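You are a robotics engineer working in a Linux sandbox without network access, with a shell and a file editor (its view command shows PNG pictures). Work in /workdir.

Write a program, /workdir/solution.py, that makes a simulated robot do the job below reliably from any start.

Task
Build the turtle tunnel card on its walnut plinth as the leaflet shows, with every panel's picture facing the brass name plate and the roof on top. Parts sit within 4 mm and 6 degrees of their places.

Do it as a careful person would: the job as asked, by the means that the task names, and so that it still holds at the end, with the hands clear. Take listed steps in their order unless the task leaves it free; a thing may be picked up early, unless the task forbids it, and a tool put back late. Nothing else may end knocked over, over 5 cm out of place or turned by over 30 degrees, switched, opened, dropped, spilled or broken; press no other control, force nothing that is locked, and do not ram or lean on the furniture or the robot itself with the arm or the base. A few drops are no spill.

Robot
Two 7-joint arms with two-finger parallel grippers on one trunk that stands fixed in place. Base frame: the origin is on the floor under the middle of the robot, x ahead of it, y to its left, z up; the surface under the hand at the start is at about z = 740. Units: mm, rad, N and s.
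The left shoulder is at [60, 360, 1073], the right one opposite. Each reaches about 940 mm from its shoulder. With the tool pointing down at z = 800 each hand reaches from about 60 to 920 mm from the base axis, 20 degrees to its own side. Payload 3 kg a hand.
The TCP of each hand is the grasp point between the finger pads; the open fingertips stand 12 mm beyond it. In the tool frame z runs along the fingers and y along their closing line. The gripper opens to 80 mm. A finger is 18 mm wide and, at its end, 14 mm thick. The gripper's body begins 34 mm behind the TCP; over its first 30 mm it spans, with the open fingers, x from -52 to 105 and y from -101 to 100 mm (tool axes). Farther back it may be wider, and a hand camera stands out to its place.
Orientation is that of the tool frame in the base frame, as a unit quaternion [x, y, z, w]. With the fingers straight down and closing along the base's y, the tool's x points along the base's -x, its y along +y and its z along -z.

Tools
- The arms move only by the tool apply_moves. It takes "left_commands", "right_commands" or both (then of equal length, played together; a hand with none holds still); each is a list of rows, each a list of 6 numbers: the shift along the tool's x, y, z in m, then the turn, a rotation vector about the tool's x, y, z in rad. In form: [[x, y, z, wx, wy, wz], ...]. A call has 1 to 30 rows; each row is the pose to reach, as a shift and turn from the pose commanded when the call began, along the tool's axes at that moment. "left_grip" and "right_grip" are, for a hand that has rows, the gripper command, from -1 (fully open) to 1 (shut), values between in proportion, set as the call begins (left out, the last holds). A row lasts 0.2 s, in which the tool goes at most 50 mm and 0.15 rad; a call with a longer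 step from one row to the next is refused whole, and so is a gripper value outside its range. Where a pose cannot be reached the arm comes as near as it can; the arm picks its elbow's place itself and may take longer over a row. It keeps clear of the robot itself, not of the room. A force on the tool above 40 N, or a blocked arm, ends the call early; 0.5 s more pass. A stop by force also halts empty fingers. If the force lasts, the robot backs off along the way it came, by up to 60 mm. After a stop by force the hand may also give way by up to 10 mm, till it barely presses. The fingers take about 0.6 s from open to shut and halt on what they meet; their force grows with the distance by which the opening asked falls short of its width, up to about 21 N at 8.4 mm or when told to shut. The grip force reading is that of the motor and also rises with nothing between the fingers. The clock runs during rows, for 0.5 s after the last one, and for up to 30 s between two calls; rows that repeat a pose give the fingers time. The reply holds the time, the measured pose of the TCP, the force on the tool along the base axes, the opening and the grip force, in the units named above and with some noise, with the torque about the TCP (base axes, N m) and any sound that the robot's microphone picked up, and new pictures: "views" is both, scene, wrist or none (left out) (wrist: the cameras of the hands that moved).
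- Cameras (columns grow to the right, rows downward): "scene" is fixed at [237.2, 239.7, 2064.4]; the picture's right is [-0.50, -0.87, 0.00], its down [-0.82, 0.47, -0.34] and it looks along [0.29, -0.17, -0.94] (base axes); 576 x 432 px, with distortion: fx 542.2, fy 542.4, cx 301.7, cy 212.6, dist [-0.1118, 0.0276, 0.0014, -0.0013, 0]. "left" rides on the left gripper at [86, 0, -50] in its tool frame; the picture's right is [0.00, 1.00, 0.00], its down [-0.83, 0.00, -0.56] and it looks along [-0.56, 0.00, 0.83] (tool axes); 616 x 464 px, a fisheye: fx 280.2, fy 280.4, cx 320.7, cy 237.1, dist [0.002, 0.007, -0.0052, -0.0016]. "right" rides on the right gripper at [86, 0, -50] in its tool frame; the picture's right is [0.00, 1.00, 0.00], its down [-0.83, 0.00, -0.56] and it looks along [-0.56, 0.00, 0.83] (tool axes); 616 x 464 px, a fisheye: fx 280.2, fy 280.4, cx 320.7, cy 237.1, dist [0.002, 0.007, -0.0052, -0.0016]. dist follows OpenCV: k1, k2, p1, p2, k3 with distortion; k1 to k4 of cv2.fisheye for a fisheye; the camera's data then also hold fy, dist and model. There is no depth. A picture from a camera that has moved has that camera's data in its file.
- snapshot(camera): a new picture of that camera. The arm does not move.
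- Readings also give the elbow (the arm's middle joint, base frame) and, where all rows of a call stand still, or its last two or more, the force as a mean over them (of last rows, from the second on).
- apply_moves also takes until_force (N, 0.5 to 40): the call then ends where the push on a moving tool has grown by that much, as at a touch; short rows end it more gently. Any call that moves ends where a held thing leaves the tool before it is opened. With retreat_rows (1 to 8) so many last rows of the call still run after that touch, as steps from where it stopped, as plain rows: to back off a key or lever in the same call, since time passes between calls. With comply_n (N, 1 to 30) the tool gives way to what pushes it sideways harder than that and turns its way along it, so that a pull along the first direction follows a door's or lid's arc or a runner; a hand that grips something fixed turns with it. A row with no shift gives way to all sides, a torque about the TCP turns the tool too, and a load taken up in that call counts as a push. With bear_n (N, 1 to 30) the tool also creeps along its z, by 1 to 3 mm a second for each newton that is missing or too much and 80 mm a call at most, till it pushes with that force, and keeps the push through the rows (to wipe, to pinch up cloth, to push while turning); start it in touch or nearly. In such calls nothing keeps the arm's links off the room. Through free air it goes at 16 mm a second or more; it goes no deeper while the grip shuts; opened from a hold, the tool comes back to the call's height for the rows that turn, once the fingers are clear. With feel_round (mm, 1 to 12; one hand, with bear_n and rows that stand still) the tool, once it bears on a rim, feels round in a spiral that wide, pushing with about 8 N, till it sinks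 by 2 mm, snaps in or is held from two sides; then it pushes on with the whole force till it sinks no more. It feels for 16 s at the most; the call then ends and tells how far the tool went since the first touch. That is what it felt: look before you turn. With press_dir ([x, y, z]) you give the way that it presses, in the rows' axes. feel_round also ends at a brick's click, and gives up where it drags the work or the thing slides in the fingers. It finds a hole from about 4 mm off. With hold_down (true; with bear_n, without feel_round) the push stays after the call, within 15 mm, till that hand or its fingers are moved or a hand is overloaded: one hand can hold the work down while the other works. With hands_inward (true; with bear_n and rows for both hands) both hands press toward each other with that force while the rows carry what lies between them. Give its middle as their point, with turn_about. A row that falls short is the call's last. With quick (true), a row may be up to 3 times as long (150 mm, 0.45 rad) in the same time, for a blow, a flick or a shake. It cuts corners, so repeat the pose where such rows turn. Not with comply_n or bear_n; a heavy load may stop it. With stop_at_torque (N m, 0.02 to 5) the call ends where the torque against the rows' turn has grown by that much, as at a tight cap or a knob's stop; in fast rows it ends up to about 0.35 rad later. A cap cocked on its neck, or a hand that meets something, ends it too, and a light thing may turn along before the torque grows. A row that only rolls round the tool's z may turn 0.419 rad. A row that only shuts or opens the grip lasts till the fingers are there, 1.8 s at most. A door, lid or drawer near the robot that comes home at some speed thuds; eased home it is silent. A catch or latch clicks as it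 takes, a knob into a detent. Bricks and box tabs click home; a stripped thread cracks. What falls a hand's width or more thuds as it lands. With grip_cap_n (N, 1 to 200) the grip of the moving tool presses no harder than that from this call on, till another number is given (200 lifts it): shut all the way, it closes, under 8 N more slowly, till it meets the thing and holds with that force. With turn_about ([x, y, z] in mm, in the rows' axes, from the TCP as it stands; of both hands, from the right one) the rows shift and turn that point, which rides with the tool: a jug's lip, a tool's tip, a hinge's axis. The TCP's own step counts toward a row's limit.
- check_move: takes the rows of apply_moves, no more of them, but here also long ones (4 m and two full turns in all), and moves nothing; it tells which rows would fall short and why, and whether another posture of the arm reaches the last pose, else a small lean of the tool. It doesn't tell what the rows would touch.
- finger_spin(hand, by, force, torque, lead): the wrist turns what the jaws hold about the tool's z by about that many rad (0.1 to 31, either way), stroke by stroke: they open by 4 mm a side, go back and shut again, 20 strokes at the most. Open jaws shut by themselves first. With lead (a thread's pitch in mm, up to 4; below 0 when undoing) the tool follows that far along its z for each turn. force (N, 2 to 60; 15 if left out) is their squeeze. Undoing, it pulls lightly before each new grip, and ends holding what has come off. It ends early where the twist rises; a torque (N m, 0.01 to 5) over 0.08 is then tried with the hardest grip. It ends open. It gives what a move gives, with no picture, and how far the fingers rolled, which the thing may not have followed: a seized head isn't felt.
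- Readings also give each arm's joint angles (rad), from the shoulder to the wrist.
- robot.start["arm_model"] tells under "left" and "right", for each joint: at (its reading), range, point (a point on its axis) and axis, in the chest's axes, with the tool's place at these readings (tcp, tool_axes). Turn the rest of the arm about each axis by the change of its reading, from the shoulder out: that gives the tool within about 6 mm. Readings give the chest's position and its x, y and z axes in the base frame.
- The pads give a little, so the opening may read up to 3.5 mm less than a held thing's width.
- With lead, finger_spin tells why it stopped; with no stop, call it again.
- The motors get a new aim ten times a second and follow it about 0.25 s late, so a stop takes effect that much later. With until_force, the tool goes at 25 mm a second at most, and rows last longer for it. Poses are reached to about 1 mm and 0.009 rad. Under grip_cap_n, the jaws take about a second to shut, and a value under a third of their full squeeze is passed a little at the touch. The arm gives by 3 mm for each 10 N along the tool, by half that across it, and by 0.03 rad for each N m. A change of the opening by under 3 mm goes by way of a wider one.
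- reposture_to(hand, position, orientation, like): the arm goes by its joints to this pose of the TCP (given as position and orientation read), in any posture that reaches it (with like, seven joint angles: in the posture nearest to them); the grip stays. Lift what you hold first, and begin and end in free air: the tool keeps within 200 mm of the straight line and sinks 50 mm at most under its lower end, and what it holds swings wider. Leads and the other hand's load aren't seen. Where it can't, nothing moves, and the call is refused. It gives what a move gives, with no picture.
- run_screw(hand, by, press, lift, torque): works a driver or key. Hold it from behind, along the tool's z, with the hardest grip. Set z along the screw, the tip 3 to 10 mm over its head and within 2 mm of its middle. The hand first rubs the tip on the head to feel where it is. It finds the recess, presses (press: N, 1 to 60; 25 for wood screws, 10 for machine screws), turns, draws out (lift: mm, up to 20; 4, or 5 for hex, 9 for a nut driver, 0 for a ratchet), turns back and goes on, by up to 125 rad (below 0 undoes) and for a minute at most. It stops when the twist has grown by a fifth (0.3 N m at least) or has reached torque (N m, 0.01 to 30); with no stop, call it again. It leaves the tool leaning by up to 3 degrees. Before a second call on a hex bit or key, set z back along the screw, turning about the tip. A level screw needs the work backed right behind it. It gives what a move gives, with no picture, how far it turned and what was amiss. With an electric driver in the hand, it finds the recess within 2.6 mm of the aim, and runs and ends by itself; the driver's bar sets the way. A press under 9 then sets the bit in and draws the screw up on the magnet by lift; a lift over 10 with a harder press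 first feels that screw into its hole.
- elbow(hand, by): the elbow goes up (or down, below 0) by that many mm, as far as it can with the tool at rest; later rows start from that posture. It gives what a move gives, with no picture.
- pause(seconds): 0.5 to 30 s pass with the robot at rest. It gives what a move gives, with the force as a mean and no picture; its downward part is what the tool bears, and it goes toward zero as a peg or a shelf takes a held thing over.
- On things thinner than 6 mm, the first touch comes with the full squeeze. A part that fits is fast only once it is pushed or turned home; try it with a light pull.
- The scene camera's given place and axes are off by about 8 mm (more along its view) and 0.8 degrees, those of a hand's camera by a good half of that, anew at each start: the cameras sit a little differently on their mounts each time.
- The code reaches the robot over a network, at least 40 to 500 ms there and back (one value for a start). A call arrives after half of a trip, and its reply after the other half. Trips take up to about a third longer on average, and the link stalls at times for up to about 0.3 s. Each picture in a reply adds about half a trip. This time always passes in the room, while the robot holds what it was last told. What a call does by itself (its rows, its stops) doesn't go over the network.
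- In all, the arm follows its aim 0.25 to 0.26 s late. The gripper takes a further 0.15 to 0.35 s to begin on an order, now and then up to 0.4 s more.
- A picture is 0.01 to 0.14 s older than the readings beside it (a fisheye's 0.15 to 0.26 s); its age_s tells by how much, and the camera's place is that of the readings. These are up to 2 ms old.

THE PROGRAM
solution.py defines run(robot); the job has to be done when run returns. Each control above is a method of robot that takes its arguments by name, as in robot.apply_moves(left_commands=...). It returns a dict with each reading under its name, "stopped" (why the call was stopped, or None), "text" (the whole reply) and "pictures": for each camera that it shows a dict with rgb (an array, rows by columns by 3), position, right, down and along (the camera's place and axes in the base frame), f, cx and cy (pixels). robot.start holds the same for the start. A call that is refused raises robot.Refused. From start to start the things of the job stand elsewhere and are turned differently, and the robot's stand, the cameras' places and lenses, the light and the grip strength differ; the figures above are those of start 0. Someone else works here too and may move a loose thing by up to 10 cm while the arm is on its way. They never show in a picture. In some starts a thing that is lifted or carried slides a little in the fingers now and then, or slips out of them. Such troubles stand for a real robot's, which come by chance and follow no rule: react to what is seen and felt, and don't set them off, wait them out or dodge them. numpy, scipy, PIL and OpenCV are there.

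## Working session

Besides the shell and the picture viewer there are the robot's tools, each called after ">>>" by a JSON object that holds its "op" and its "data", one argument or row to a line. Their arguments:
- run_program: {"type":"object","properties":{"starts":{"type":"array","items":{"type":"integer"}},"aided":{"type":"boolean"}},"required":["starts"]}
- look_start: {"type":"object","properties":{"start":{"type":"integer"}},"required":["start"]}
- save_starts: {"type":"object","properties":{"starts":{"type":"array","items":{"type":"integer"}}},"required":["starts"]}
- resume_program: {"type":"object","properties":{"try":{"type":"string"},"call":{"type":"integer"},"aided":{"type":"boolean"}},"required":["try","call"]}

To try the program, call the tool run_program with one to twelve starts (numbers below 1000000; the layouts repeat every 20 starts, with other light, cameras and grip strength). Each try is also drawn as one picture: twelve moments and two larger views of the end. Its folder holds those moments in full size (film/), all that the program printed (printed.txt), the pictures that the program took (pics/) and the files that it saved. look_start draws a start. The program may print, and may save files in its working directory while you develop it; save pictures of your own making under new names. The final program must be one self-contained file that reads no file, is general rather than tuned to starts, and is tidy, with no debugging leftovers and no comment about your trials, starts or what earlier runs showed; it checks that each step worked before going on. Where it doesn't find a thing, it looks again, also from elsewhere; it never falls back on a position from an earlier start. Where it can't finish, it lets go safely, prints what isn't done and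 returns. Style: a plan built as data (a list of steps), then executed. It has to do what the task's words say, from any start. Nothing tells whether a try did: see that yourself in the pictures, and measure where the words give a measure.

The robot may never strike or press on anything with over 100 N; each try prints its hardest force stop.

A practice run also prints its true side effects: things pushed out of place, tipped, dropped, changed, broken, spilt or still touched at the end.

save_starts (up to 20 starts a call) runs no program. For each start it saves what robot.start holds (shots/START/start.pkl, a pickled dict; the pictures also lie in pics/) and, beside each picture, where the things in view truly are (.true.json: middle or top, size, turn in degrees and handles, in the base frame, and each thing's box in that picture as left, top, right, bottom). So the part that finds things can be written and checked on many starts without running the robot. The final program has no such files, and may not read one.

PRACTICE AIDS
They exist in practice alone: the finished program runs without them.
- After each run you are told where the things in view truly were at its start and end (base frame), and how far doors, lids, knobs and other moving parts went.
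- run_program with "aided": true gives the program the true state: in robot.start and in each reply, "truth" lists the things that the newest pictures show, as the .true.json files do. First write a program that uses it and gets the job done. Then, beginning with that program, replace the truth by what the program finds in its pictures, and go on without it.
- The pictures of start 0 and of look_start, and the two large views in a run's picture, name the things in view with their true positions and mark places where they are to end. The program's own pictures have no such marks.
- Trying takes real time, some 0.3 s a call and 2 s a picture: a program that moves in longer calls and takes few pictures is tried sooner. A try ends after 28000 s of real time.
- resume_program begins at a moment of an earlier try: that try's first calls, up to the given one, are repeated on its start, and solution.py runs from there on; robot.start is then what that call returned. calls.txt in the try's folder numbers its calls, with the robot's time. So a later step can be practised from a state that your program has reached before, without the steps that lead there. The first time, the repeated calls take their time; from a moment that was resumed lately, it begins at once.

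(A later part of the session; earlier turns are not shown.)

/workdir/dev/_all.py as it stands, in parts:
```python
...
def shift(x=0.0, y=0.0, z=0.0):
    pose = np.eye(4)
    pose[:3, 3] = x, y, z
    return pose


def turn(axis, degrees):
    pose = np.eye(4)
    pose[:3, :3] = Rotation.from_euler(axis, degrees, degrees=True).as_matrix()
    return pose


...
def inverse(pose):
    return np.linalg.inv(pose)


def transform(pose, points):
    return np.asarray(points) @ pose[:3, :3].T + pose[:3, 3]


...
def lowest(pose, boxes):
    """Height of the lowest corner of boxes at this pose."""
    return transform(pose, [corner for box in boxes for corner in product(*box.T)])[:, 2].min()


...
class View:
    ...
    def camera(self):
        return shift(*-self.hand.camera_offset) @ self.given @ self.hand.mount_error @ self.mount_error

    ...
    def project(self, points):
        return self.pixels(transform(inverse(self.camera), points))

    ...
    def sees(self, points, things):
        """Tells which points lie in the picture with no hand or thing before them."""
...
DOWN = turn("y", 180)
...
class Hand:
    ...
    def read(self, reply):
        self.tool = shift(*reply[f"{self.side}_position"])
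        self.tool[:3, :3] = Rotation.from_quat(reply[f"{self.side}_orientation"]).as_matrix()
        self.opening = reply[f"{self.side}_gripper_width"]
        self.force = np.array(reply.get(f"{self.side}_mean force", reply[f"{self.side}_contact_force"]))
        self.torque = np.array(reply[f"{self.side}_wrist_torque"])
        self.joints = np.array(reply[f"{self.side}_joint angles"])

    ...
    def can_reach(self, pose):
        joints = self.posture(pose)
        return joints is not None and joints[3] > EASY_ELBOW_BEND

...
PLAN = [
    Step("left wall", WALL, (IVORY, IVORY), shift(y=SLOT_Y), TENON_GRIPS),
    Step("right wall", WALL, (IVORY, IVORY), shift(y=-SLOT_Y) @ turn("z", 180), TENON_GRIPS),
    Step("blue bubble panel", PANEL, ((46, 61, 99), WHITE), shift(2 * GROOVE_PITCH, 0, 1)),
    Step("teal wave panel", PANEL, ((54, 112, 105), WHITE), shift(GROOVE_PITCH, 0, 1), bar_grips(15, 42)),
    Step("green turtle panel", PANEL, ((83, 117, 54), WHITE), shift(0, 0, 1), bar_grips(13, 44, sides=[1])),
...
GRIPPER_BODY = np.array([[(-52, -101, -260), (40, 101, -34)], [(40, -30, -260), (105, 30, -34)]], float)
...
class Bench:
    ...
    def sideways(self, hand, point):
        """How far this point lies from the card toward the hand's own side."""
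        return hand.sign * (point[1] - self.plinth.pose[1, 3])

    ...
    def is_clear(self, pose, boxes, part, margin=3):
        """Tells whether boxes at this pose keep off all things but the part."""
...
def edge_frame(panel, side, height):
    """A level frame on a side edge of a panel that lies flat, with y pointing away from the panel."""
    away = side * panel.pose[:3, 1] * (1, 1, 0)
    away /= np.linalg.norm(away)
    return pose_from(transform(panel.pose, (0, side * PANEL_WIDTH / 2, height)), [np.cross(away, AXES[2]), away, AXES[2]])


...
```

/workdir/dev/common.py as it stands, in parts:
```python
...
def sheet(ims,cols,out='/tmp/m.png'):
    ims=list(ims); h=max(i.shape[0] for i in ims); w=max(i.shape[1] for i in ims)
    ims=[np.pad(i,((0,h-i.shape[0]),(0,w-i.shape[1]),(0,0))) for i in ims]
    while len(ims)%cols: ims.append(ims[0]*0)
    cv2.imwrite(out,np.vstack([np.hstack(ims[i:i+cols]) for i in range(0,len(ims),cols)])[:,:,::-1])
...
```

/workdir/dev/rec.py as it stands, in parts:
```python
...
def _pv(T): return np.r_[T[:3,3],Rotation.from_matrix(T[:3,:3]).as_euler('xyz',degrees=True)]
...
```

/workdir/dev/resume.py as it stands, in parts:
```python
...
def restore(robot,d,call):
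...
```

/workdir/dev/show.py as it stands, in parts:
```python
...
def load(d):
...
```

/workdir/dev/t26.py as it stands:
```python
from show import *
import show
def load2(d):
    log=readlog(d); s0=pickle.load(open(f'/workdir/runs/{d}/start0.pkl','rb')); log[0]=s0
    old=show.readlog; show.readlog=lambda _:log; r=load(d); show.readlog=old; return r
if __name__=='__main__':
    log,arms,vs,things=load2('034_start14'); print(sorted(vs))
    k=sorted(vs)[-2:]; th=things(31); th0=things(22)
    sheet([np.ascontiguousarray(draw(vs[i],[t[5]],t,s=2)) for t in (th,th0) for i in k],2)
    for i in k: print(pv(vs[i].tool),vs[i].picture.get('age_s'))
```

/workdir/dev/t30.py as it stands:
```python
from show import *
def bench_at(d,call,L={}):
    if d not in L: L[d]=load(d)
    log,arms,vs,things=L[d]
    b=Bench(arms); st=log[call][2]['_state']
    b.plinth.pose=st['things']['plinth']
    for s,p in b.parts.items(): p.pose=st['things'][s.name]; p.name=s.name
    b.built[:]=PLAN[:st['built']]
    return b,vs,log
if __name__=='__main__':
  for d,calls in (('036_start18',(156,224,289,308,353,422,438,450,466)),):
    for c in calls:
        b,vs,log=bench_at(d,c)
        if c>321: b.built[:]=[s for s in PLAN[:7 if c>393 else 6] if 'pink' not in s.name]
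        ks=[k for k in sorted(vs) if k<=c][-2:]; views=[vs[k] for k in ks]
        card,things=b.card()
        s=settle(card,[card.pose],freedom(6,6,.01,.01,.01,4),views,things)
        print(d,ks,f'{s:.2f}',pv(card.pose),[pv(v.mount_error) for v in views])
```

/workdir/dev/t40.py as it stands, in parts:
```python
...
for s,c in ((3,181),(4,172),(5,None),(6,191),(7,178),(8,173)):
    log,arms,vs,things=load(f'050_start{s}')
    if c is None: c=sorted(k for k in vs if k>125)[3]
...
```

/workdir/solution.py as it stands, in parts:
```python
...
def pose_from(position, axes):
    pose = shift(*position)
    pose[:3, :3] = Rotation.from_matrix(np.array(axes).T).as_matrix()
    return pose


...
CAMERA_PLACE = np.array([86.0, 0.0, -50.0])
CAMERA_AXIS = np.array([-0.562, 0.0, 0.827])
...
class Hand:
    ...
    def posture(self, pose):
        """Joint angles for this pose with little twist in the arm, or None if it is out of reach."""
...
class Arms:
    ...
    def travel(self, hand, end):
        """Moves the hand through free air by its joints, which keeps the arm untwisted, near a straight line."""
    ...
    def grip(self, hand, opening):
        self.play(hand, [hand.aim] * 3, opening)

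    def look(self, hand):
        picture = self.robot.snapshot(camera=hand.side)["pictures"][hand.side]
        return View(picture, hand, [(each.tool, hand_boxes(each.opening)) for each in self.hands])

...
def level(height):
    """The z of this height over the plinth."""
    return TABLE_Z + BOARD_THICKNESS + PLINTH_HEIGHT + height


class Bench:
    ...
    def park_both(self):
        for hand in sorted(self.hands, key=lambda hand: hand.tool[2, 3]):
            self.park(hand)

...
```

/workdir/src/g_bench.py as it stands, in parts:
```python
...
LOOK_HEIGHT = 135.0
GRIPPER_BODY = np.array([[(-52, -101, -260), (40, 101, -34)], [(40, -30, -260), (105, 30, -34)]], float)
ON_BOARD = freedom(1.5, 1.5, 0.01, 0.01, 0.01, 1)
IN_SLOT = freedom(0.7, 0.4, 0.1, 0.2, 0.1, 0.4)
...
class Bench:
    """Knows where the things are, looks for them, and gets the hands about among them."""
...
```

View /tmp/m.png

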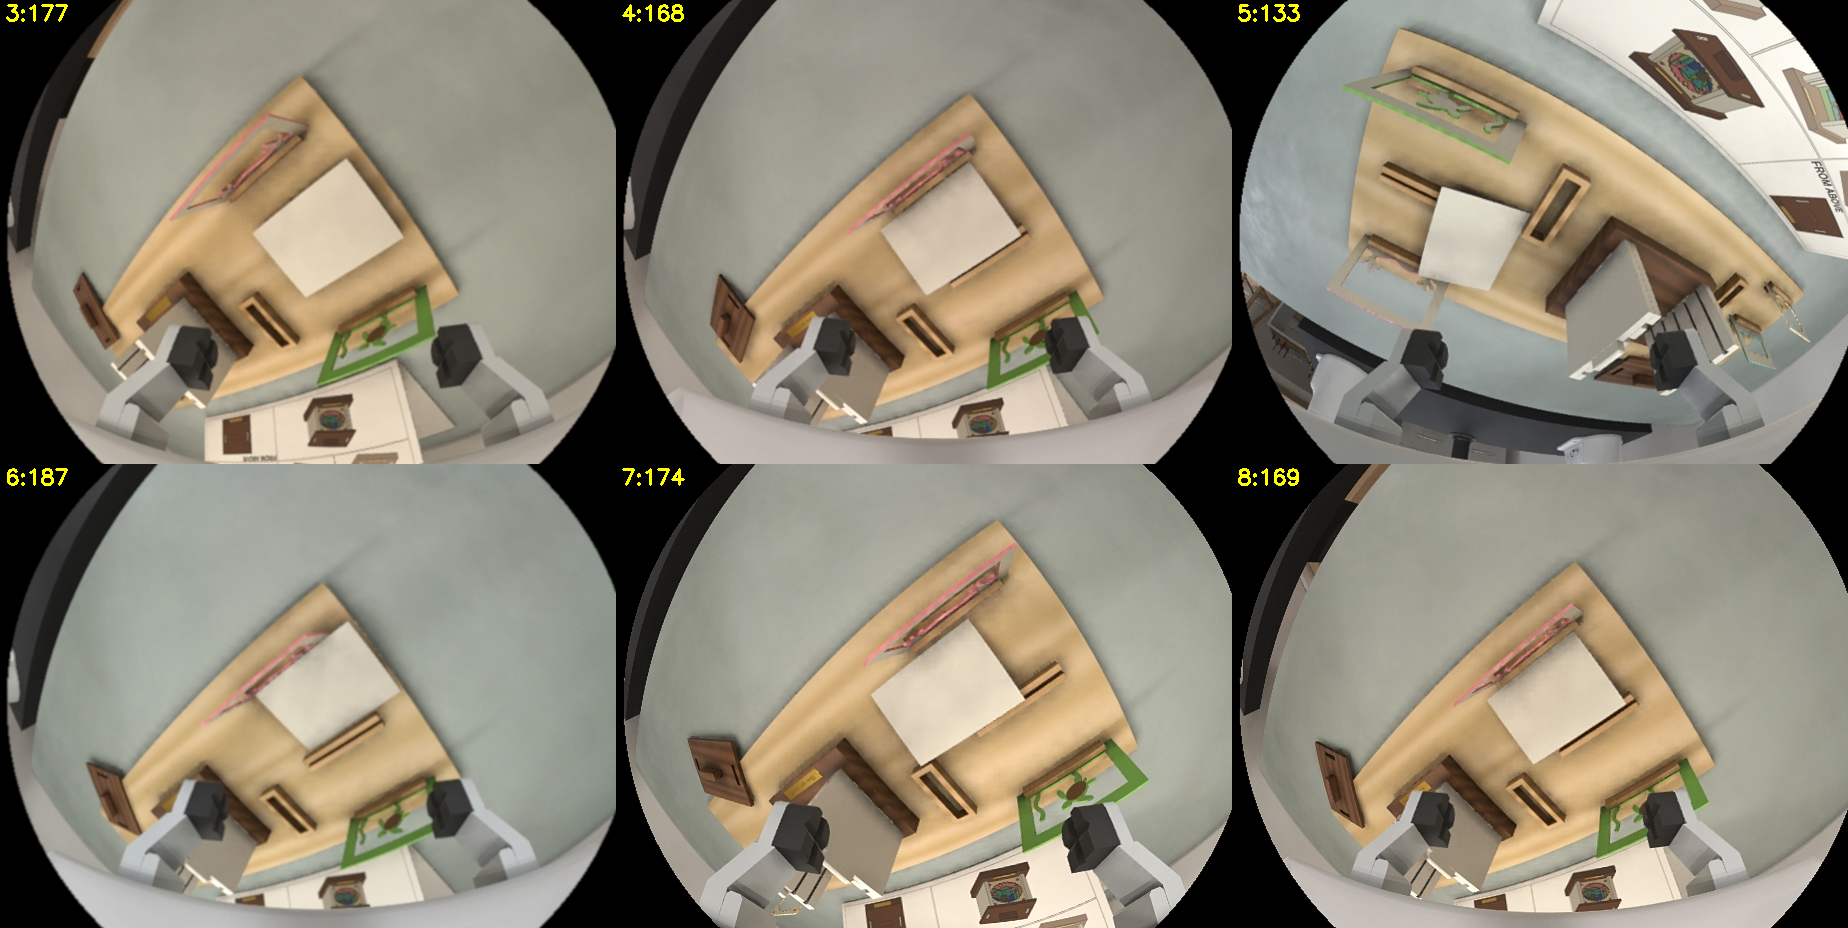

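```bash
cd /workdir/dev; cat common.py; cat > t41.py <<'E'
from show import *
log,arms,vs,things=load('037_start27')
ks=sorted(vs); ims=[]
ys,zs=np.meshgrid(np.linspace(60,-60,480),np.linspace(85,-5,360)); P=np.c_[np.full(ys.size,-1),ys.ravel(),zs.ravel()]
for idx in range(3,8):
    best=[]
    for k in ks:
        j=k
        while j in vs: j+=1
        if j>=len(log): continue
        th=things(j); t=th[idx]
        if t.pose is None: continue
        v=vs[k]; c=transform(inverse(t.pose),v.camera[:3,3])-(0,0,40)
        seen=v.sees(transform(t.pose,P[::997]),[x for x in th if x is not t]).mean()
        best.append((seen**4*(-c[0])/np.linalg.norm(c)**3,k,j))
    _,k,j=max(best); t=things(j)[idx]
    px=vs[k].project(transform(t.pose,P)).reshape(360,480,2).astype(np.float32)
    im=cv2.remap(vs[k].picture['rgb'],px,None,cv2.INTER_CUBIC); cv2.putText(im,str(k),(5,14),0,.5,(255,255,0),1); ims.append(im)
im=cv2.imread('/workdir/start0/pics/000_scene.png')[...,::-1]
sheet(ims,3)
E
python t41.py; cp /tmp/m.png /tmp/m1.png; ls ../pics | head -30; ls /tmp/*.png | head -30
```

```text
import sys,pickle,glob
src=''.join(open(f).read() for f in sorted(glob.glob('/workdir/src/*.py')))
exec(compile(src,'/workdir/dev/_all.py','exec'),globals()); open('/workdir/dev/_all.py','w').write(src)
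np.set_printoptions(suppress=True,linewidth=170,precision=2)
def draw(view,things,allthings=None,s=2,crop=None):
    im=cv2.resize(view.picture['rgb'],None,fx=s,fy=s,interpolation=cv2.INTER_CUBIC)
    for t in things:
        if t.pose is None: continue
        sm=view.edge_samples(t,allthings or things)
        if not len(sm): continue
        f,o,n=view.find_edges(t.pose,sm,2)
        for u,g in zip(view.project(transform(t.pose,sm[:,:3])),f&(abs(o)<1)):
            cv2.circle(im,tuple(np.round(((u+.5)*s-.5)*8).astype(int)),9,(0,255,0) if g else (255,0,0),-1,cv2.LINE_AA,3)
    if crop: im=im[crop[1]*s:crop[3]*s,crop[0]*s:crop[2]*s]
    return im[::-1,::-1] if view.hand else im
def sheet(ims,cols,out='/tmp/m.png'):
    ims=list(ims); h=max(i.shape[0] for i in ims); w=max(i.shape[1] for i in ims)
    ims=[np.pad(i,((0,h-i.shape[0]),(0,w-i.shape[1]),(0,0))) for i in ims]
    while len(ims)%cols: ims.append(ims[0]*0)
    cv2.imwrite(out,np.vstack([np.hstack(ims[i:i+cols]) for i in range(0,len(ims),cols)])[:,:,::-1])
def pv(T): v=to_vector(T); return np.r_[v[:3],Rotation.from_matrix(T[:3,:3]).as_euler('xyz',degrees=True)]
def readlog(d):
    out=[]; f=open(f'/workdir/runs/{d}/log.pkl','rb')
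    while True:
        try: out.append(pickle.load(f))
        except EOFError: return out
class Fake:
    def __init__(s,start): s.start=start
def logviews(d):
    log=readlog(d); arms=Arms(Fake(log[0][2])); vs=[]
    for i,(n,kw,r) in enumerate(log[1:],1):
        if 'left_position' in r:
            for h in arms.hands: h.read(r)
        if n=='snapshot':
            h={'left':arms.hands[0],'right':arms.hands[1]}.get(kw['camera'])
            v=View(r['pictures'][kw['camera']],h,[(x.tool,hand_boxes(x.opening)) for x in arms.hands]); v.tool=h.tool if h else None; v.call=i; v.truth=r.get('truth'); vs.append(v)
    return arms,vs
class T:
    def __init__(s,shape,pose,name=''): s.shape=shape; s.pose=pose; s.name=name
/tmp/m.png
/tmp/m1.png
/tmp/m2.png
/tmp/scenes0.png
/tmp/scenes1.png
/tmp/z.png
```

View /tmp/m1.png

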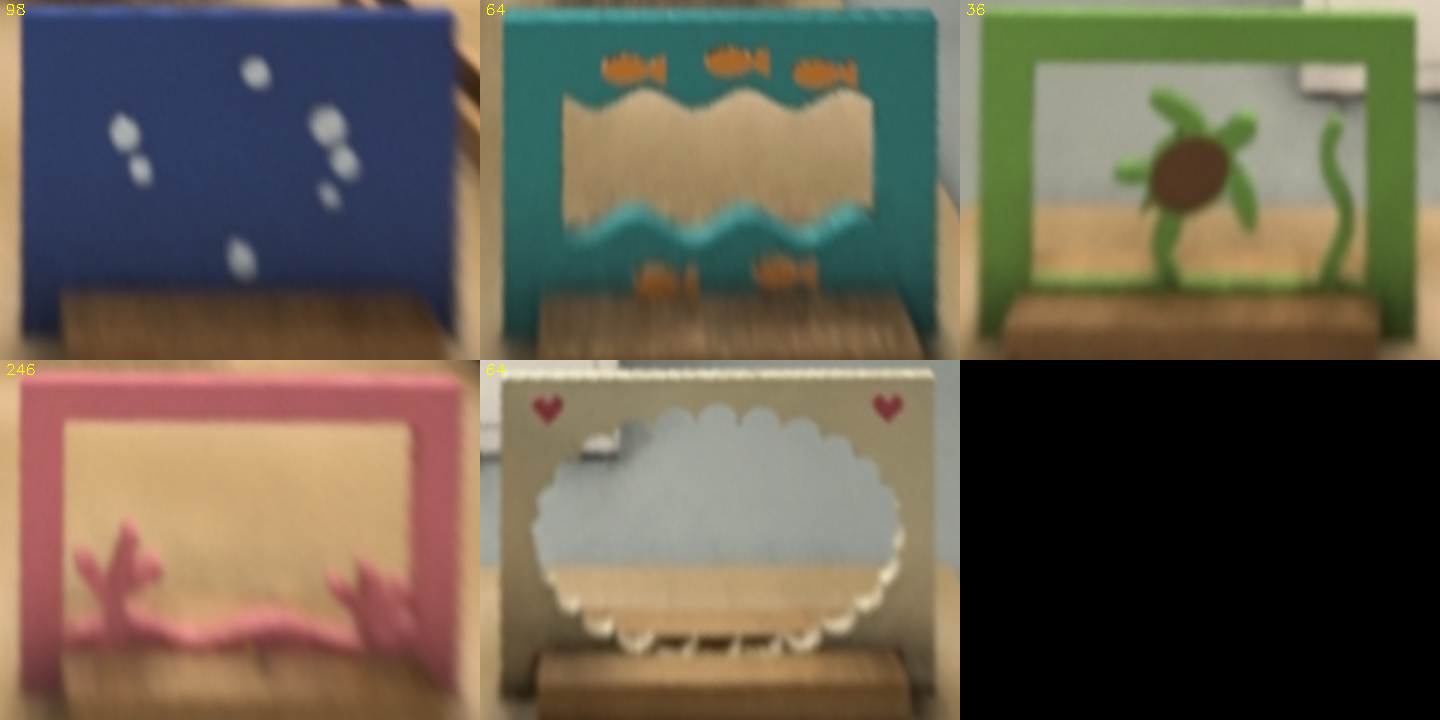

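```bash
cd /workdir/dev; cat > t42.py <<'E'
from t30 import *
import time
for s,c in ((4,172),(6,191),(7,178),(8,173)):
    b,vs,log=bench_at(f'050_start{s}',c+1); panel=b.parts[PLAN[2]]; hand=b.hands[0]
    side=np.sign(b.plinth.pose[:3,1]@panel.pose[:3,1])
    for it in range(4):
        t0=time.time()
        frame=edge_frame(panel,-side,40); way=-frame[:3,1]
        distance=19-(b.sideways(hand,edge_frame(panel,side,25)[:3,3])-310)
        if distance<5: break
        runs=np.linspace(0,distance+8,12)
        def free_run(tool):
            room=[b.is_clear(shift(*way*r)@tool,GRIPPER_BODY,panel,5) for r in runs]
            return runs[np.argmin(room+[False])-1] if room[0] and hand.can_reach(tool) else 0
        opts=[(a,bb,sw) for a in (0,10) for bb in (0,10,-10) for sw in range(0,360,15)]
        res=[(free_run(frame@shift(0,24,8)@turn('x',a)@turn('y',bb)@turn('z',sw)@DOWN),a,bb,sw) for a,bb,sw in opts]
        best=max(res,key=lambda r:r[0]); print(s,it,'inner',round(b.sideways(hand,frame[:3,3])),'dist',round(distance),np.round(best),sum(r[0]>8 for r in res),round(time.time()-t0,1))
        panel.pose=shift(*way*max(0,best[0]-8))@panel.pose
print(b.hands[0].limits)
E
python t42.py; cat x25.py x26.py | head -70
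```

```text
4 0 inner 161 dist 58 [  6.   0. -10. 105.] 0 1.3
4 1 inner 161 dist 58 [  6.   0. -10. 105.] 0 1.3
4 2 inner 161 dist 58 [  6.   0. -10. 105.] 0 1.3
4 3 inner 161 dist 58 [  6.   0. -10. 105.] 0 1.2
6 0 inner 196 dist 23 [0 0 0 0] 0 1.7
6 1 inner 196 dist 23 [0 0 0 0] 0 1.7
6 2 inner 196 dist 23 [0 0 0 0] 0 1.7
6 3 inner 196 dist 23 [0 0 0 0] 0 1.7
7 0 inner 128 dist 91 [0 0 0 0] 0 1.1
7 1 inner 128 dist 91 [0 0 0 0] 0 1.1
7 2 inner 128 dist 91 [0 0 0 0] 0 1.1
7 3 inner 128 dist 91 [0 0 0 0] 0 1.1
8 0 inner 158 dist 61 [  6.   0. -10. 105.] 0 1.3
8 1 inner 158 dist 61 [  6.   0. -10. 105.] 0 1.3
8 2 inner 158 dist 61 [  6.   0. -10. 105.] 0 1.3
8 3 inner 158 dist 61 [  6.   0. -10. 105.] 0 1.3
[[-2.86  2.86]
 [-1.73  1.73]
 [-2.86  2.86]
 [ 0.1   3.04]
 [-2.86  2.86]
 [-0.58  3.12]
 [-3.65  2.08]]
def _run(robot):
    B=restore(robot,'040_start16',40); b=B.bench; arms=B.arms; hand=arms.hands[0]
    b.built[:]=PLAN[:2]
    step=PLAN[2]; part=b.parts[step]
    w,L=80,110
    F=b.plinth.pose@shift(-45,75,-23)      # backstop line on the board, y outward
    def tool(out,up,t): return F@shift(0,out,up)@turn('x',-t)@turn('z',180)@DOWN@shift(0,w/2,-12)     # pad's tip at (out, up)
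    def tip(): return (inverse(F)@hand.tool@shift(0,-w/2,12))[:3,3]
    def pk(tag): peek(B,hand,'blue',f'{tag} tip {tip()} F {hand.force}'); print('SAY plinth',tr('plinth') and tr('plinth')['centre'])
    b.go(hand,tool(220,130,12)); arms.move(hand,[tool(220,15,12)])
    hit=arms.feel(hand,tool(220,-2,12),3,1.5); print('SAY touch',hit,tip(),hand.force); low=tip()[2]
    arms.move(hand,[tool(220,low+0.5,12),tool(116,low+.5,12)],pace=6); pk('pushed')
    arms.move(hand,[tool(121,6,4)],pace=4)
    hit=arms.feel(hand,tool(121,-3,4),3,1.5); print('SAY touch',hit,tip(),hand.force); low=tip()[2]
    hit=arms.feel(hand,tool(107,low,4),2,1.5); pk(f'butt {hit}')
    L0=tip()[1]
    def arc(th):
        r=np.radians(th); return tool((L0-th/12)*np.cos(r),low+(L0-th/12)*np.sin(r),min(30,4+th/2))
    for ths in ((3,6),(10,15,20),(27,34,41),(48,55,60)):
        arms.move(hand,[arc(t) for t in ths],pace=4); pk(f'th{ths[-1]}')
    arms.move(hand,[hand.aim@shift(z=10)],pace=3); pk('deeper')
    for k in (60,40,20,8,0):
        arms.play(hand,[hand.aim@shift(y=-(hand.opening-k)/2)]*3,k)
    peek(B,hand,'blue',f'shut {hand.opening}')
    arms.move(hand,[shift(z=50)@hand.aim],pace=8); peek(B,hand,'blue',f'lift {hand.opening}')
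def _run(robot):
    B=restore(robot,'040_start16',40); b=B.bench; arms=B.arms; hand=arms.hands[0]
    b.built[:]=PLAN[:2]
    step=PLAN[2]; part=b.parts[step]
    L=110
    F=b.plinth.pose@shift(-40,310,-23)      # the board's end, y outward
    def tool(out,up,t,w): return F@shift(0,out,up)@turn('x',-t)@turn('z',180)@DOWN@shift(0,w/2,-12)     # outer pad's tip at (out, up)
    def tip(w): return (inverse(F)@hand.tool@shift(0,-w/2,12))[:3,3]
    def pk(tag,w): peek(B,hand,'blue',f'{tag} tip {tip(w)} F {hand.force}')
    inner=177-310-15
    b.go(hand,tool(inner-6,130,5,0)); arms.grip(hand,0); arms.move(hand,[tool(inner-6,20,5,0)])
    arms.move(hand,[tool(inner-6,3.5,5,0)],pace=5)
    arms.move(hand,[tool(inner+42,3.5,5,0)],pace=4); pk('pushed',0)
    arms.move(hand,[tool(inner+38,30,5,0)],pace=8)
    w=80; tau=40; e=tr('blue')['centre'][1]+55-F[1,3]
    F=F@shift(x=8)
    b.go(hand,tool(e+6,130,tau,w)); arms.grip(hand,w); arms.move(hand,[tool(e+6,15,tau,w)])
    hit=arms.feel(hand,tool(e+6,-5,tau,w),3,2); pk(f'down {hit} e {e}',w); print('SAY',hand.joints)
    lo=tip(w)[2]+0.3*hit; hand.aim=hand.tool
    def arc(th):
        h=L*np.sin(np.radians(th)); return tool(e-8-L*(1-np.cos(np.radians(th)))-min(0.4*h,4+0.1*h),lo+h,tau,w)
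    arms.play(hand,[tool(e,lo,tau,w),tool(e-7,lo,tau,w)]+[arc(t) for t in (3,9,17,26,35,42,46,46)]); pk('up',w)
    arms.move(hand,[hand.aim@shift(z=6)],pace=3); pk('deeper',w)
    for k in (60,40,20,8,0):
        arms.play(hand,[hand.aim@shift(y=-(hand.opening-k)/2)]*3,k)
    peek(B,hand,'blue',f'shut {hand.opening}')
    arms.move(hand,[shift(z=50)@hand.aim],pace=8); peek(B,hand,'blue',f'lift {hand.opening}')
```

```bash
cd /workdir; cat > dev/x30.py <<'E'
def _run(robot):
    B=restore(robot,'036_start16',98); b=B.bench; arms=B.arms; L,R=arms.hands
    b.park_both()
    y0=b.plinth.pose[1,3]
    P=shift(500,y0+150,level(230))
    arms.travel(L,P@DOWN)
    # right camera looks level at the left gripper from the right
    cam=pose_from((0,0,0),[(0,1,0),(-.827,0,-.562),CAMERA_AXIS]); cam[:3,3]=CAMERA_PLACE
    want=pose_from(P[:3,3]+(0,-330,60),[(1,0,0),(0,0,-1),(0,1,0)])
    for roll in (0,180):
        T=want@turn('z',roll)@inverse(cam)
        if R.posture(T) is not None and T[2,2]<0: break
    print('SAY',roll,_pv(T))
    arms.travel(R,T)
    for sw in (0,90):
        arms.travel(L,P@turn('z',sw)@DOWN)
        for w in (80,0):
            arms.grip(L,w); arms.grip(L,w); arms.look(R); print('SAY',sw,w,_R[0].n)
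E
cat src/*.py dev/rec.py dev/resume.py dev/x30.py > solution.py; grep -n "^ *9[6-9]\b\|^ *10[0-2]\b" runs/036_start16/calls.txt | cut -c1-120
```

```text
96:96 159.9 s apply_moves
97:97 160.0 s snapshot
98:98 160.1 s snapshot
99:99 162.5 s reposture_to
100:100 164.0 s reposture_to
101:101 165.9 s reposture_to
102:102 166.0 s snapshot
```

>>> {"op": "resume_program", "data": {
  "try": "036_start16",
  "call": 98,
  "aided": true
}}

```text
start 16: the program ran to its end; ended at 181 s after 14 calls; force stops 0; side effects: none; picture: runs/051_start16/film.png
truly, at the start (base frame, mm): grooved side wall middle [722.0, 104.0, 805.0], turned -90.0 degrees; grooved side wall middle [722.0, -144.0, 805.0], turned 90.0 degrees; cream window panel middle [770.0, -252.0, 791.0], turned -90.0 degrees; pink coral panel middle [589.0, 212.0, 791.0], turned -90.0 degrees; green turtle panel middle [770.0, 212.0, 791.0], turned -90.0 degrees; teal wave panel middle [700.0, -252.0, 791.0], turned -90.0 degrees; blue bubble panel middle [680.0, 212.0, 791.0], turned -90.0 degrees; walnut roof middle [587.0, -310.0, 764.0], turned -161.0 degrees; walnut plinth middle [680.0, -20.0, 763.0], turned -90.0 degrees; tunnel card board middle [677.0, -20.0, 752.0], turned -90.0 degrees
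truly, at the end (base frame, mm): grooved side wall middle [687.0, 37.0, 813.0], turned -90.0 degrees; grooved side wall middle [687.0, -76.0, 813.0], turned 90.0 degrees; cream window panel middle [770.0, -252.0, 791.0], turned -90.0 degrees; pink coral panel middle [589.0, 212.0, 791.0], turned -90.0 degrees; green turtle panel middle [770.0, 212.0, 791.0], turned -90.0 degrees; teal wave panel middle [700.0, -252.0, 791.0], turned -90.0 degrees; blue bubble panel middle [680.0, 212.0, 791.0], turned -90.0 degrees; walnut roof middle [587.0, -310.0, 764.0], turned -161.0 degrees; walnut plinth middle [680.0, -20.0, 763.0], turned -90.0 degrees; tunnel card board middle [677.0, -20.0, 752.0], turned -90.0 degrees
SAY 180 [ 500.   -109.52 1107.03 -180.     55.8   -90.  ]
SAY 0 80 11
SAY 0 0 14
[14] TROUBLE the left hand cannot reach far enough
Stopped CRASH Trouble('the left hand cannot reach far enough')
```

```bash
cd /workdir/dev; cat > t43.py <<'E'
from t26 import *
log,arms,vs,things=load2(sys.argv[1]); ims=[]
for k in map(int,sys.argv[3:]):
    v=vs[k]; T=v.tools[0]; ax=sys.argv[2]
    # rectify the plane through the tool axis
    a,zs=np.meshgrid(np.linspace(-150,150,750),np.linspace(-220,30,625))
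    P=np.c_[a.ravel(),0*a.ravel(),zs.ravel()] if ax=='x' else np.c_[0*a.ravel(),a.ravel(),zs.ravel()]
    im=cv2.remap(v.picture['rgb'],v.project(transform(T,P)).reshape(625,750,2).astype(np.float32),None,cv2.INTER_CUBIC)
    for x in range(-150,151,25):
        for z in range(-200,30,25): cv2.circle(im,(int((x+150)*2.5),int((z+220)*2.5)),2,(255,255,0) if x and z else (255,0,0),-1)
    ims.append(im); print(transform(inverse(T),v.camera[:3,3]))
sheet(ims,2)
E
python t43.py 051_start16 x 11 14
```

```text
[   0.44 -332.73  -61.6 ]
[   0.44 -332.73  -61.6 ]
```

View /tmp/m.png

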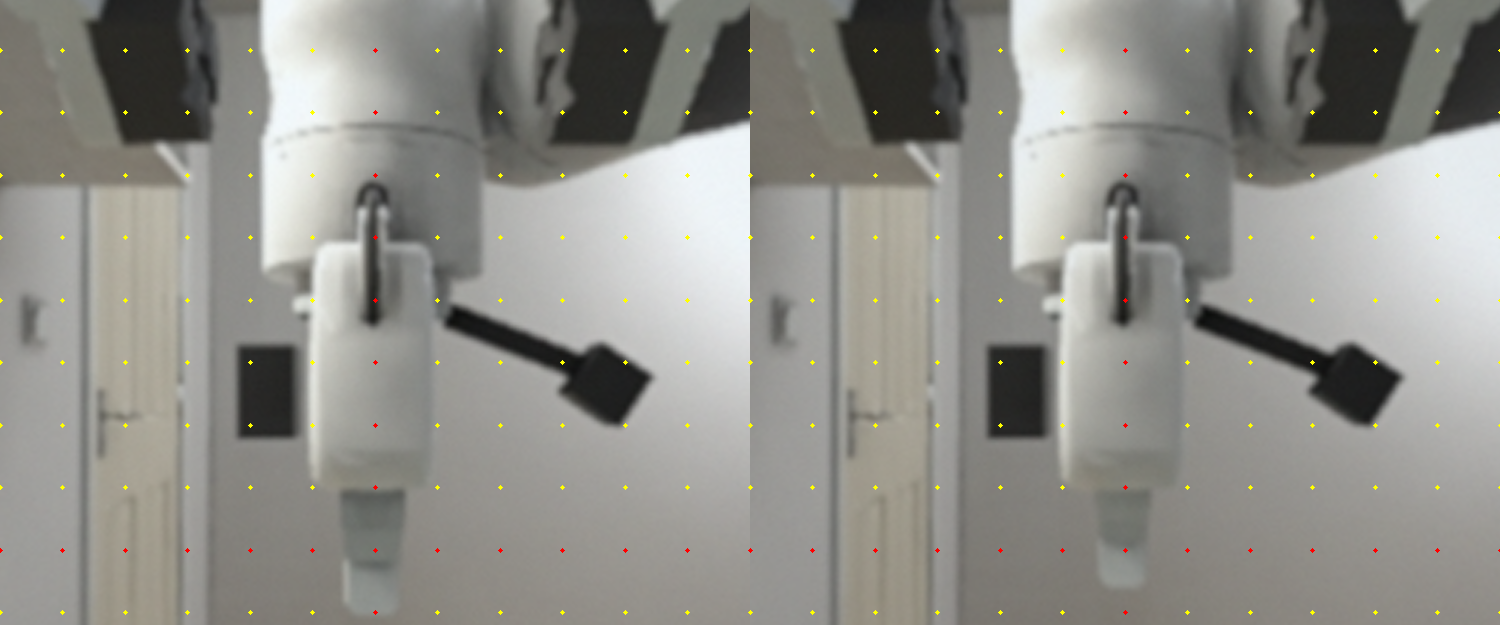

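```bash
cd /workdir; sed -i "s/for sw in (0,90):/for sw in (-90,-45,-180):/; s/for w in (80,0):/for w in (0,):/" dev/x30.py; cat src/*.py dev/rec.py dev/resume.py dev/x30.py > solution.py
```

```text
(no output)
```

>>> {"op": "resume_program", "data": {
  "try": "036_start16",
  "call": 98,
  "aided": true
}}

```text
start 16: the program ran to its end; ended at 191 s after 19 calls; force stops 0; side effects: none; picture: runs/052_start16/film.png
truly, at the start (base frame, mm): grooved side wall middle [722.0, 104.0, 805.0], turned -90.0 degrees; grooved side wall middle [722.0, -144.0, 805.0], turned 90.0 degrees; cream window panel middle [770.0, -252.0, 791.0], turned -90.0 degrees; pink coral panel middle [589.0, 212.0, 791.0], turned -90.0 degrees; green turtle panel middle [770.0, 212.0, 791.0], turned -90.0 degrees; teal wave panel middle [700.0, -252.0, 791.0], turned -90.0 degrees; blue bubble panel middle [680.0, 212.0, 791.0], turned -90.0 degrees; walnut roof middle [587.0, -310.0, 764.0], turned -161.0 degrees; walnut plinth middle [680.0, -20.0, 763.0], turned -90.0 degrees; tunnel card board middle [677.0, -20.0, 752.0], turned -90.0 degrees
truly, at the end (base frame, mm): grooved side wall middle [687.0, 37.0, 813.0], turned -90.0 degrees; grooved side wall middle [687.0, -76.0, 813.0], turned 90.0 degrees; cream window panel middle [770.0, -252.0, 791.0], turned -90.0 degrees; pink coral panel middle [589.0, 212.0, 791.0], turned -90.0 degrees; green turtle panel middle [770.0, 212.0, 791.0], turned -90.0 degrees; teal wave panel middle [700.0, -252.0, 791.0], turned -90.0 degrees; blue bubble panel middle [680.0, 212.0, 791.0], turned -90.0 degrees; walnut roof middle [587.0, -310.0, 764.0], turned -161.0 degrees; walnut plinth middle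 [680.0, -20.0, 763.0], turned -90.0 degrees; tunnel card board middle [677.0, -20.0, 752.0], turned -90.0 degrees
SAY 180 [ 500.   -109.52 1107.03 -180.     55.8   -90.  ]
SAY -90 0 11
SAY -45 0 15
SAY -180 0 19
```

```bash
cd /workdir/dev; python t43.py 052_start16 y 11 19
```

```text
[-332.55    0.98  -60.33]
[  1.38 332.4  -62.36]
```

View /tmp/m.png

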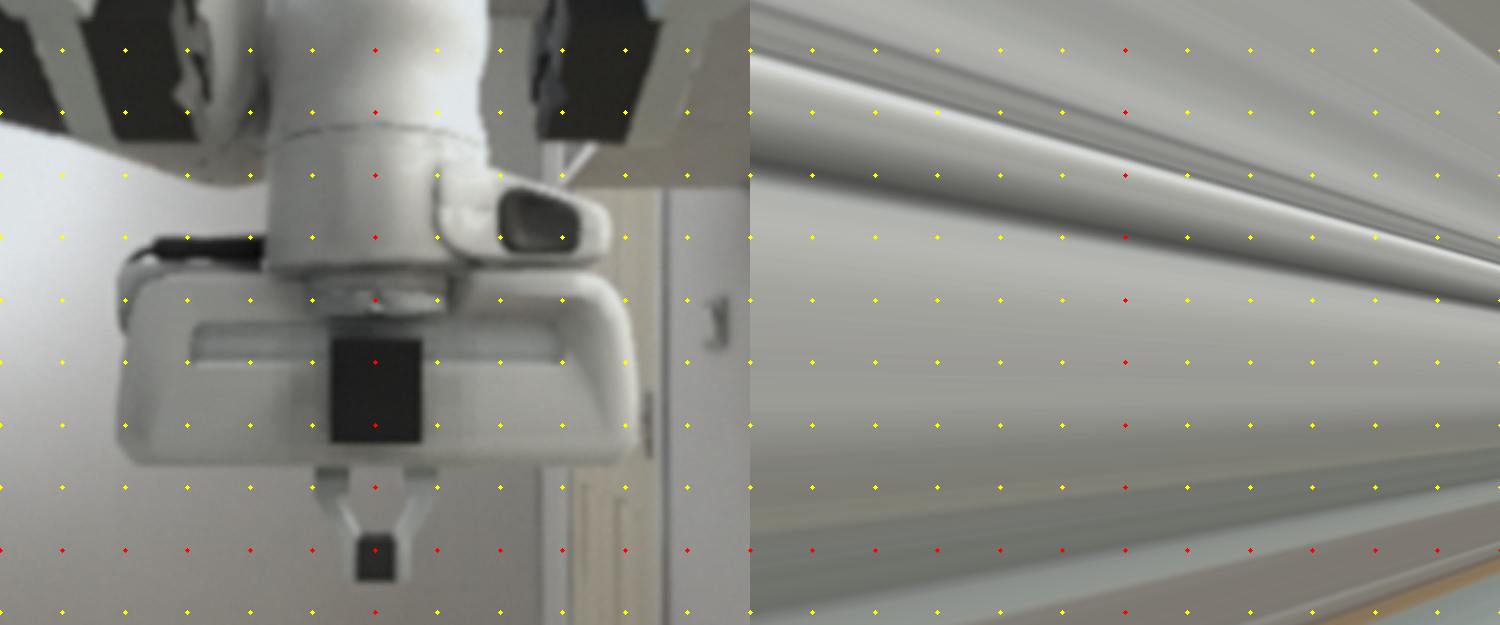

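```bash
cd /workdir; python - <<'E'
import re
p='src/g_bench.py'; s=open(p).read()
old=s[s.index('GRIPPER_BODY ='):s.index('ON_BOARD =')]
new='''# The gripper's housing, its camera with the block across from that, and the wrist.
GRIPPER_BODY = np.array([[(-25, -101, -108), (25, 101, -34)], [(-53, -17, -108), (108, 17, -44)],
                         [(-60, -101, -260), (60, 101, -108)]], float)
'''
open(p,'w').write(s.replace(old,new))
E
cd dev; python t42.py; python t34.py | awk '{printf "%s ", $0; if (NR%2==0) print ""}' | sed 's/  */ /g' | cut -c1-200
```

```text
4 0 inner 161 dist 58 [ 66.  10. -10. 330.] 5 1.9
6 0 inner 196 dist 23 [ 11.   0. -10. 315.] 1 2.2
6 1 inner 199 dist 20 [0 0 0 0] 0 2.1
6 2 inner 199 dist 20 [0 0 0 0] 0 2.2
6 3 inner 199 dist 20 [0 0 0 0] 0 2.2
7 0 inner 128 dist 91 [0 0 0 0] 0 1.6
7 1 inner 128 dist 91 [0 0 0 0] 0 1.6
7 2 inner 128 dist 91 [0 0 0 0] 0 1.5
7 3 inner 128 dist 91 [0 0 0 0] 0 1.5
8 0 inner 158 dist 61 [ 69.  10. -10. 330.] 5 1.9
[[-2.86  2.86]
 [-1.73  1.73]
 [-2.86  2.86]
 [ 0.1   3.04]
 [-2.86  2.86]
 [-0.58  3.12]
 [-3.65  2.08]]
blue -100 push [(20, 34)] True blue -70 push [(20, 40), (20, 34)] True 
blue -55 push [(20, 40)] True blue -41 top left [ 0. 0. 77. 180. 0. 90.] 28 32 
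blue -25 top left [ 0. 0. 77. 180. 0. 90.] 15 32 blue 25 top left [ 0. 0. 75.5 180. 0. 90. ] 0 22 
blue 41 push [(12, 40), (12, 34)] True blue 55 top left [ 0. 0. 77. 180. 0. 90.] -40 32 
blue 70 push [] True blue 100 push [] True 
teal -100 push [] True teal -70 top right [ 0. 0. 77. 180. 0. -90.] -40 32 
teal -55 top right [ 0. 0. 77. 180. 0. -90.] -28 32 teal -41 top right [ 0. 0. 75.5 180. -8. -90. ] 0 22 
teal -25 top right [ 0. 0. 75.5 180. 0. -90. ] 0 22 teal 25 push [(12, 40), (12, 34)] True 
teal 41 top right [ 0. 0. 77. 180. 0. -90.] 28 32 teal 55 top right [ 0. 0. 77. 180. 0. -90.] 40 32 
teal 70 flat right [-4. 47.5 42. 0. 84. 0. ] teal 100 push [] True 
green -100 flat left [ 4. 48.5 44. 0. 84. 180. ] green -70 flat left [ 4. 48.5 44. 0. 84. 180. ] 
green -55 top left [ 0. 0. 77. 180. 0. 90.] 40 32 green -41 top left [ 0. 0. 77. 180. 0. 90.] 15 32 
green -25 top left [ 0. 0. 75.5 180. 0. 90. ] 0 22 green 25 top left [ 0. 0. 77. 180. 0. 90.] -28 32 
green 41 top left [ 0. 0. 77. 180. 0. 90.] -40 32 green 55 flat left [-4. 48.5 44. 0. 84. 0. ] 
green 70 flat left [-4. 48.5 44. 0. 84. 0. ] green 100 flat left [-4. 48.5 44. 0. 84. 0. ] 
pink -100 flat left [ 4. -49. 53. 0. 84. 180.] pink -70 top left [ 0. 0. 77. 180. 0. 90.] 40 32 
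pink -55 top left [ 0. 0. 77. 180. 0. 90.] 28 32 pink -41 top left [ 0. 0. 75.5 180. -8. 90. ] 0 22 
pink -25 top left [ 0. 0. 75.5 180. 0. 90. ] 0 22 pink 25 top left [ 0. 0. 75.5 180. 0. 90. ] 0 22 
pink 41 top left [ 0. 0. 75.5 180. 0. 90. ] 0 22 pink 55 top left [ 0. 0. 77. 180. 0. 90.] -15 32 
pink 70 top left [ 0. 0. 77. 180. 0. 90.] -40 32 pink 100 flat left [ -4. -49. 53. 0. 84. 0.] 
cream -100 flat right [ 4. 49.5 43. 0. 84. 180. ] cream -70 top right [ 0. 0. 77. 180. 0. -90.] -40 32 
cream -55 top right [ 0. 0. 77. 180. 0. -90.] -15 32 cream -41 top right [ 0. 0. 75.5 180. 0. -90. ] 0 22 
cream -25 top right [ 0. 0. 75.5 180. 0. -90. ] 0 22 cream 25 top right [ 0. 0. 77. 180. 0. -90.] 28 32 
cream 41 top right [ 0. 0. 77. 180. 0. -90.] 40 32 cream 55 flat right [-4. 49.5 43. 0. 84. 0. ] 
cream 70 flat right [-4. 49.5 43. 0. 84. 0. ] cream 100 flat right [-4. 49.5 43. 0. 84. 0. ] 
```

```bash
cd /workdir/dev; cat > t42.py <<'E'
from t30 import *
import time
from itertools import takewhile
TIP=np.array([[(-9,-14,0),(9,14,12)]],float)
for s,c in ((4,172),(6,191),(7,178),(8,173)):
  for dy in ((0,-20) if s==7 else (0,)):
    b,vs,log=bench_at(f'050_start{s}',c+1); panel=b.parts[PLAN[2]]; hand=b.hands[0]; panel.pose=shift(y=dy)@panel.pose
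    side=np.sign(b.plinth.pose[:3,1]@panel.pose[:3,1])
    for it in range(4):
        t0=time.time()
        frame=edge_frame(panel,-side,40); way=-frame[:3,1]
        distance=19-(b.sideways(hand,edge_frame(panel,side,25)[:3,3])-310)
        if distance<5: break
        runs=np.linspace(0,distance+5,12)
        def mk(a,bb,sw):
            R=turn('x',a)@turn('y',bb)@turn('z',sw)@DOWN
            c=transform(R,list(product((-9,9),(-14,14),(12,0))))
            return frame@shift(-c[:,0].mean(),5-c[:,1].min(),-c[:,2].min()-6)@R
        def free_run(tool):
            if lowest(tool,GRIPPER_BODY)<level(-6): return 0
            room=list(takewhile(lambda r:b.is_clear(shift(*way*r)@tool,GRIPPER_BODY,panel,4),runs))
            return room[-1] if room and hand.can_reach(tool) else 0
        opts=sorted([(a,bb,sw) for a in (0,12,25) for bb in (0,15,-15,30,-30) for sw in range(0,360,15)],key=lambda o:np.hypot(*o[:2]))
        res=[(free_run(mk(*o)),*o) for o in opts]
        best=max(res,key=lambda r:r[0]); print(s,it,'inner',round(b.sideways(hand,frame[:3,3])),'dist',round(distance),np.round(best),sum(r[0]>8 for r in res),round(time.time()-t0,1))
        panel.pose=shift(*way*max(0,best[0]-5))@panel.pose
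E
python t42.py
```

```text
4 0 inner 161 dist 58 [ 17.   0.   0. 105.] 3 0.3
4 1 inner 173 dist 46 [  5.   0.   0. 105.] 0 0.3
4 2 inner 173 dist 46 [  5.   0.   0. 105.] 0 0.3
4 3 inner 173 dist 46 [  5.   0.   0. 105.] 0 0.3
6 0 inner 196 dist 23 [ 28.   0. -15. 330.] 5 0.5
7 0 inner 128 dist 91 [18. 12.  0. 90.] 3 0.2
7 1 inner 140 dist 79 [ 23.  12.   0. 105.] 4 0.3
7 2 inner 158 dist 61 [ 18.   0.   0. 105.] 2 0.3
7 3 inner 171 dist 48 [ 29.  12.   0. 315.] 1 0.3
7 0 inner 108 dist 111 [0 0 0 0] 0 0.2
7 1 inner 108 dist 111 [0 0 0 0] 0 0.2
7 2 inner 108 dist 111 [0 0 0 0] 0 0.2
7 3 inner 108 dist 111 [0 0 0 0] 0 0.2
8 0 inner 158 dist 61 [ 18.   0.   0. 105.] 3 0.3
8 1 inner 171 dist 48 [  5.   0.   0. 105.] 0 0.3
8 2 inner 171 dist 48 [  5.   0.   0. 105.] 0 0.3
8 3 inner 171 dist 48 [  5.   0.   0. 105.] 0 0.3
```

```bash
cd /workdir; python - <<'E'
p='src/g_bench.py'; s=open(p).read()
old=s[s.index('GRIPPER_BODY ='):s.index('ON_BOARD =')]
new='''GRIPPER_BODY = np.array([[(-25, -101, -145), (25, 101, -34)], [(-53, -17, -145), (108, 17, -44)],
                         [(-46, -46, -145), (46, 46, -105)], [(-80, -101, -260), (80, 101, -145)]], float)
'''
open(p,'w').write(s.replace(old,new))
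E
cd dev; cat >> t42.py <<'E'
b,vs,log=bench_at(f'050_start4',173); panel=b.parts[PLAN[2]]; hand=b.hands[0]; frame=edge_frame(panel,-1,40); print(pv(frame),pv(b.plinth.pose))
for o in [(a,bb,sw) for a,bb in ((0,0),(12,0),(12,-15)) for sw in range(0,360,30)]:
    t=mk(*o); print(o,round(lowest(t,GRIPPER_BODY)-751),hand.can_reach(t),[ (k,getattr(x,'name','pl')[:4]) for k,box in enumerate(GRIPPER_BODY) for x in b.things if x is not panel and x.pose is not None and not Bench.is_clear(type('B',(),{'things':[x]}),t,[box],panel,4)])
E
python t42.py
```

```text
4 0 inner 161 dist 58 [ 17.   0.   0. 105.] 3 0.4
4 1 inner 173 dist 46 [  5.   0.   0. 105.] 0 0.3
4 2 inner 173 dist 46 [  5.   0.   0. 105.] 0 0.3
4 3 inner 173 dist 46 [  5.   0.   0. 105.] 0 0.3
6 0 inner 196 dist 23 [ 28.   0. -15. 330.] 7 0.6
7 0 inner 128 dist 91 [18. 12.  0. 90.] 4 0.3
7 1 inner 140 dist 79 [ 23.  12.   0. 105.] 5 0.4
7 2 inner 158 dist 61 [ 18.   0.   0. 105.] 2 0.4
7 3 inner 171 dist 48 [ 29.  12.   0. 315.] 1 0.3
7 0 inner 108 dist 111 [0 0 0 0] 0 0.2
7 1 inner 108 dist 111 [0 0 0 0] 0 0.2
7 2 inner 108 dist 111 [0 0 0 0] 0 0.2
7 3 inner 108 dist 111 [0 0 0 0] 0 0.2
8 0 inner 158 dist 61 [ 18.   0.   0. 105.] 3 0.4
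8 1 inner 171 dist 48 [  5.   0.   0. 105.] 0 0.3
8 2 inner 171 dist 48 [  5.   0.   0. 105.] 0 0.3
8 3 inner 171 dist 48 [  5.   0.   0. 105.] 0 0.3
[ 591.07  190.76  757.6     0.      0.   -179.93] [636.13  30.02 773.78  -0.01   0.     0.2 ]
(0, 0, 0) 47 True [(0, 'left')]
(0, 0, 30) 47 True [(0, 'left'), (0, 'pink')]
(0, 0, 60) 47 True [(0, 'pink')]
(0, 0, 90) 47 True []
(0, 0, 120) 47 True [(1, 'pink')]
(0, 0, 150) 47 True [(1, 'pink')]
(0, 0, 180) 47 True [(0, 'left')]
(0, 0, 210) 47 True [(0, 'left'), (0, 'pink')]
(0, 0, 240) 47 True [(0, 'pink')]
(0, 0, 270) 47 False [(1, 'left')]
(0, 0, 300) 47 True [(1, 'left')]
(0, 0, 330) 47 True []
(12, 0, 0) 28 True [(0, 'left')]
(12, 0, 30) 28 True [(0, 'left'), (0, 'pink')]
(12, 0, 60) 34 True [(0, 'pink')]
(12, 0, 90) 35 True [(0, 'pink')]
(12, 0, 120) 34 True [(1, 'pink')]
(12, 0, 150) 28 True [(1, 'pink')]
(12, 0, 180) 28 True [(0, 'left')]
(12, 0, 210) 28 True [(0, 'left'), (0, 'pink')]
(12, 0, 240) 34 True [(0, 'pink')]
(12, 0, 270) 42 False [(0, 'pink'), (1, 'left')]
(12, 0, 300) 34 True [(1, 'left')]
(12, 0, 330) 28 True []
(12, -15, 0) 22 True [(0, 'left')]
(12, -15, 30) 21 True [(0, 'left'), (0, 'pink'), (1, 'gree')]
(12, -15, 60) 23 True [(0, 'pink')]
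(12, -15, 90) 19 True [(0, 'gree'), (0, 'pink')]
(12, -15, 120) 15 True [(0, 'gree')]
(12, -15, 150) 16 True [(0, 'left'), (1, 'pink')]
(12, -15, 180) 22 True [(0, 'left')]
(12, -15, 210) 34 True [(0, 'left'), (0, 'pink')]
(12, -15, 240) 29 True [(0, 'pink')]
(12, -15, 270) 19 True [(0, 'gree'), (0, 'pink'), (1, 'left')]
(12, -15, 300) 15 True [(0, 'gree'), (1, 'left')]
(12, -15, 330) 16 True [(0, 'left')]
```

```bash
cd /workdir/dev; cat > t44.py <<'E'
from show import *
best=[]
for d in ('037_start27','050_start4','050_start5'):
    log,arms,vs,things=load(d); pl=things(60)[0].pose
    for k,v in vs.items():
        c=transform(pl,(255,0,99)); px=v.project(transform(pl,[(255,y,z) for y in (-150,0,150) for z in (0,100,200)]))
        best.append((v.sees(transform(pl,[(255,y,z) for y in (-150,-75,0,75,150) for z in (0,50,100,150,200)]),[]).mean()**3/np.linalg.norm(v.camera[:3,3]-c),d,k))
best.sort(reverse=True); print(best[:4]); ims=[]
for _,d,k in best[:2]:
    log,arms,vs,things=load(d); pl=things(60)[0].pose
    ys,zs=np.meshgrid(np.linspace(220,-220,880),np.linspace(240,-40,560)); P=transform(pl,np.c_[255+(zs.ravel()-100)*.35,ys.ravel(),zs.ravel()])
    ims.append(cv2.remap(vs[k].picture['rgb'],vs[k].project(P).reshape(560,880,2).astype(np.float32),None,cv2.INTER_CUBIC))
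sheet(ims,2)
E
python t44.py
```

```text
[(np.float64(0.0022366752960098755), '037_start27', 262), (np.float64(0.0022364645744159563), '037_start27', 259), (np.float64(0.0022362269134566987), '037_start27', 271), (np.float64(0.0022345969658957463), '037_start27', 61)]
```

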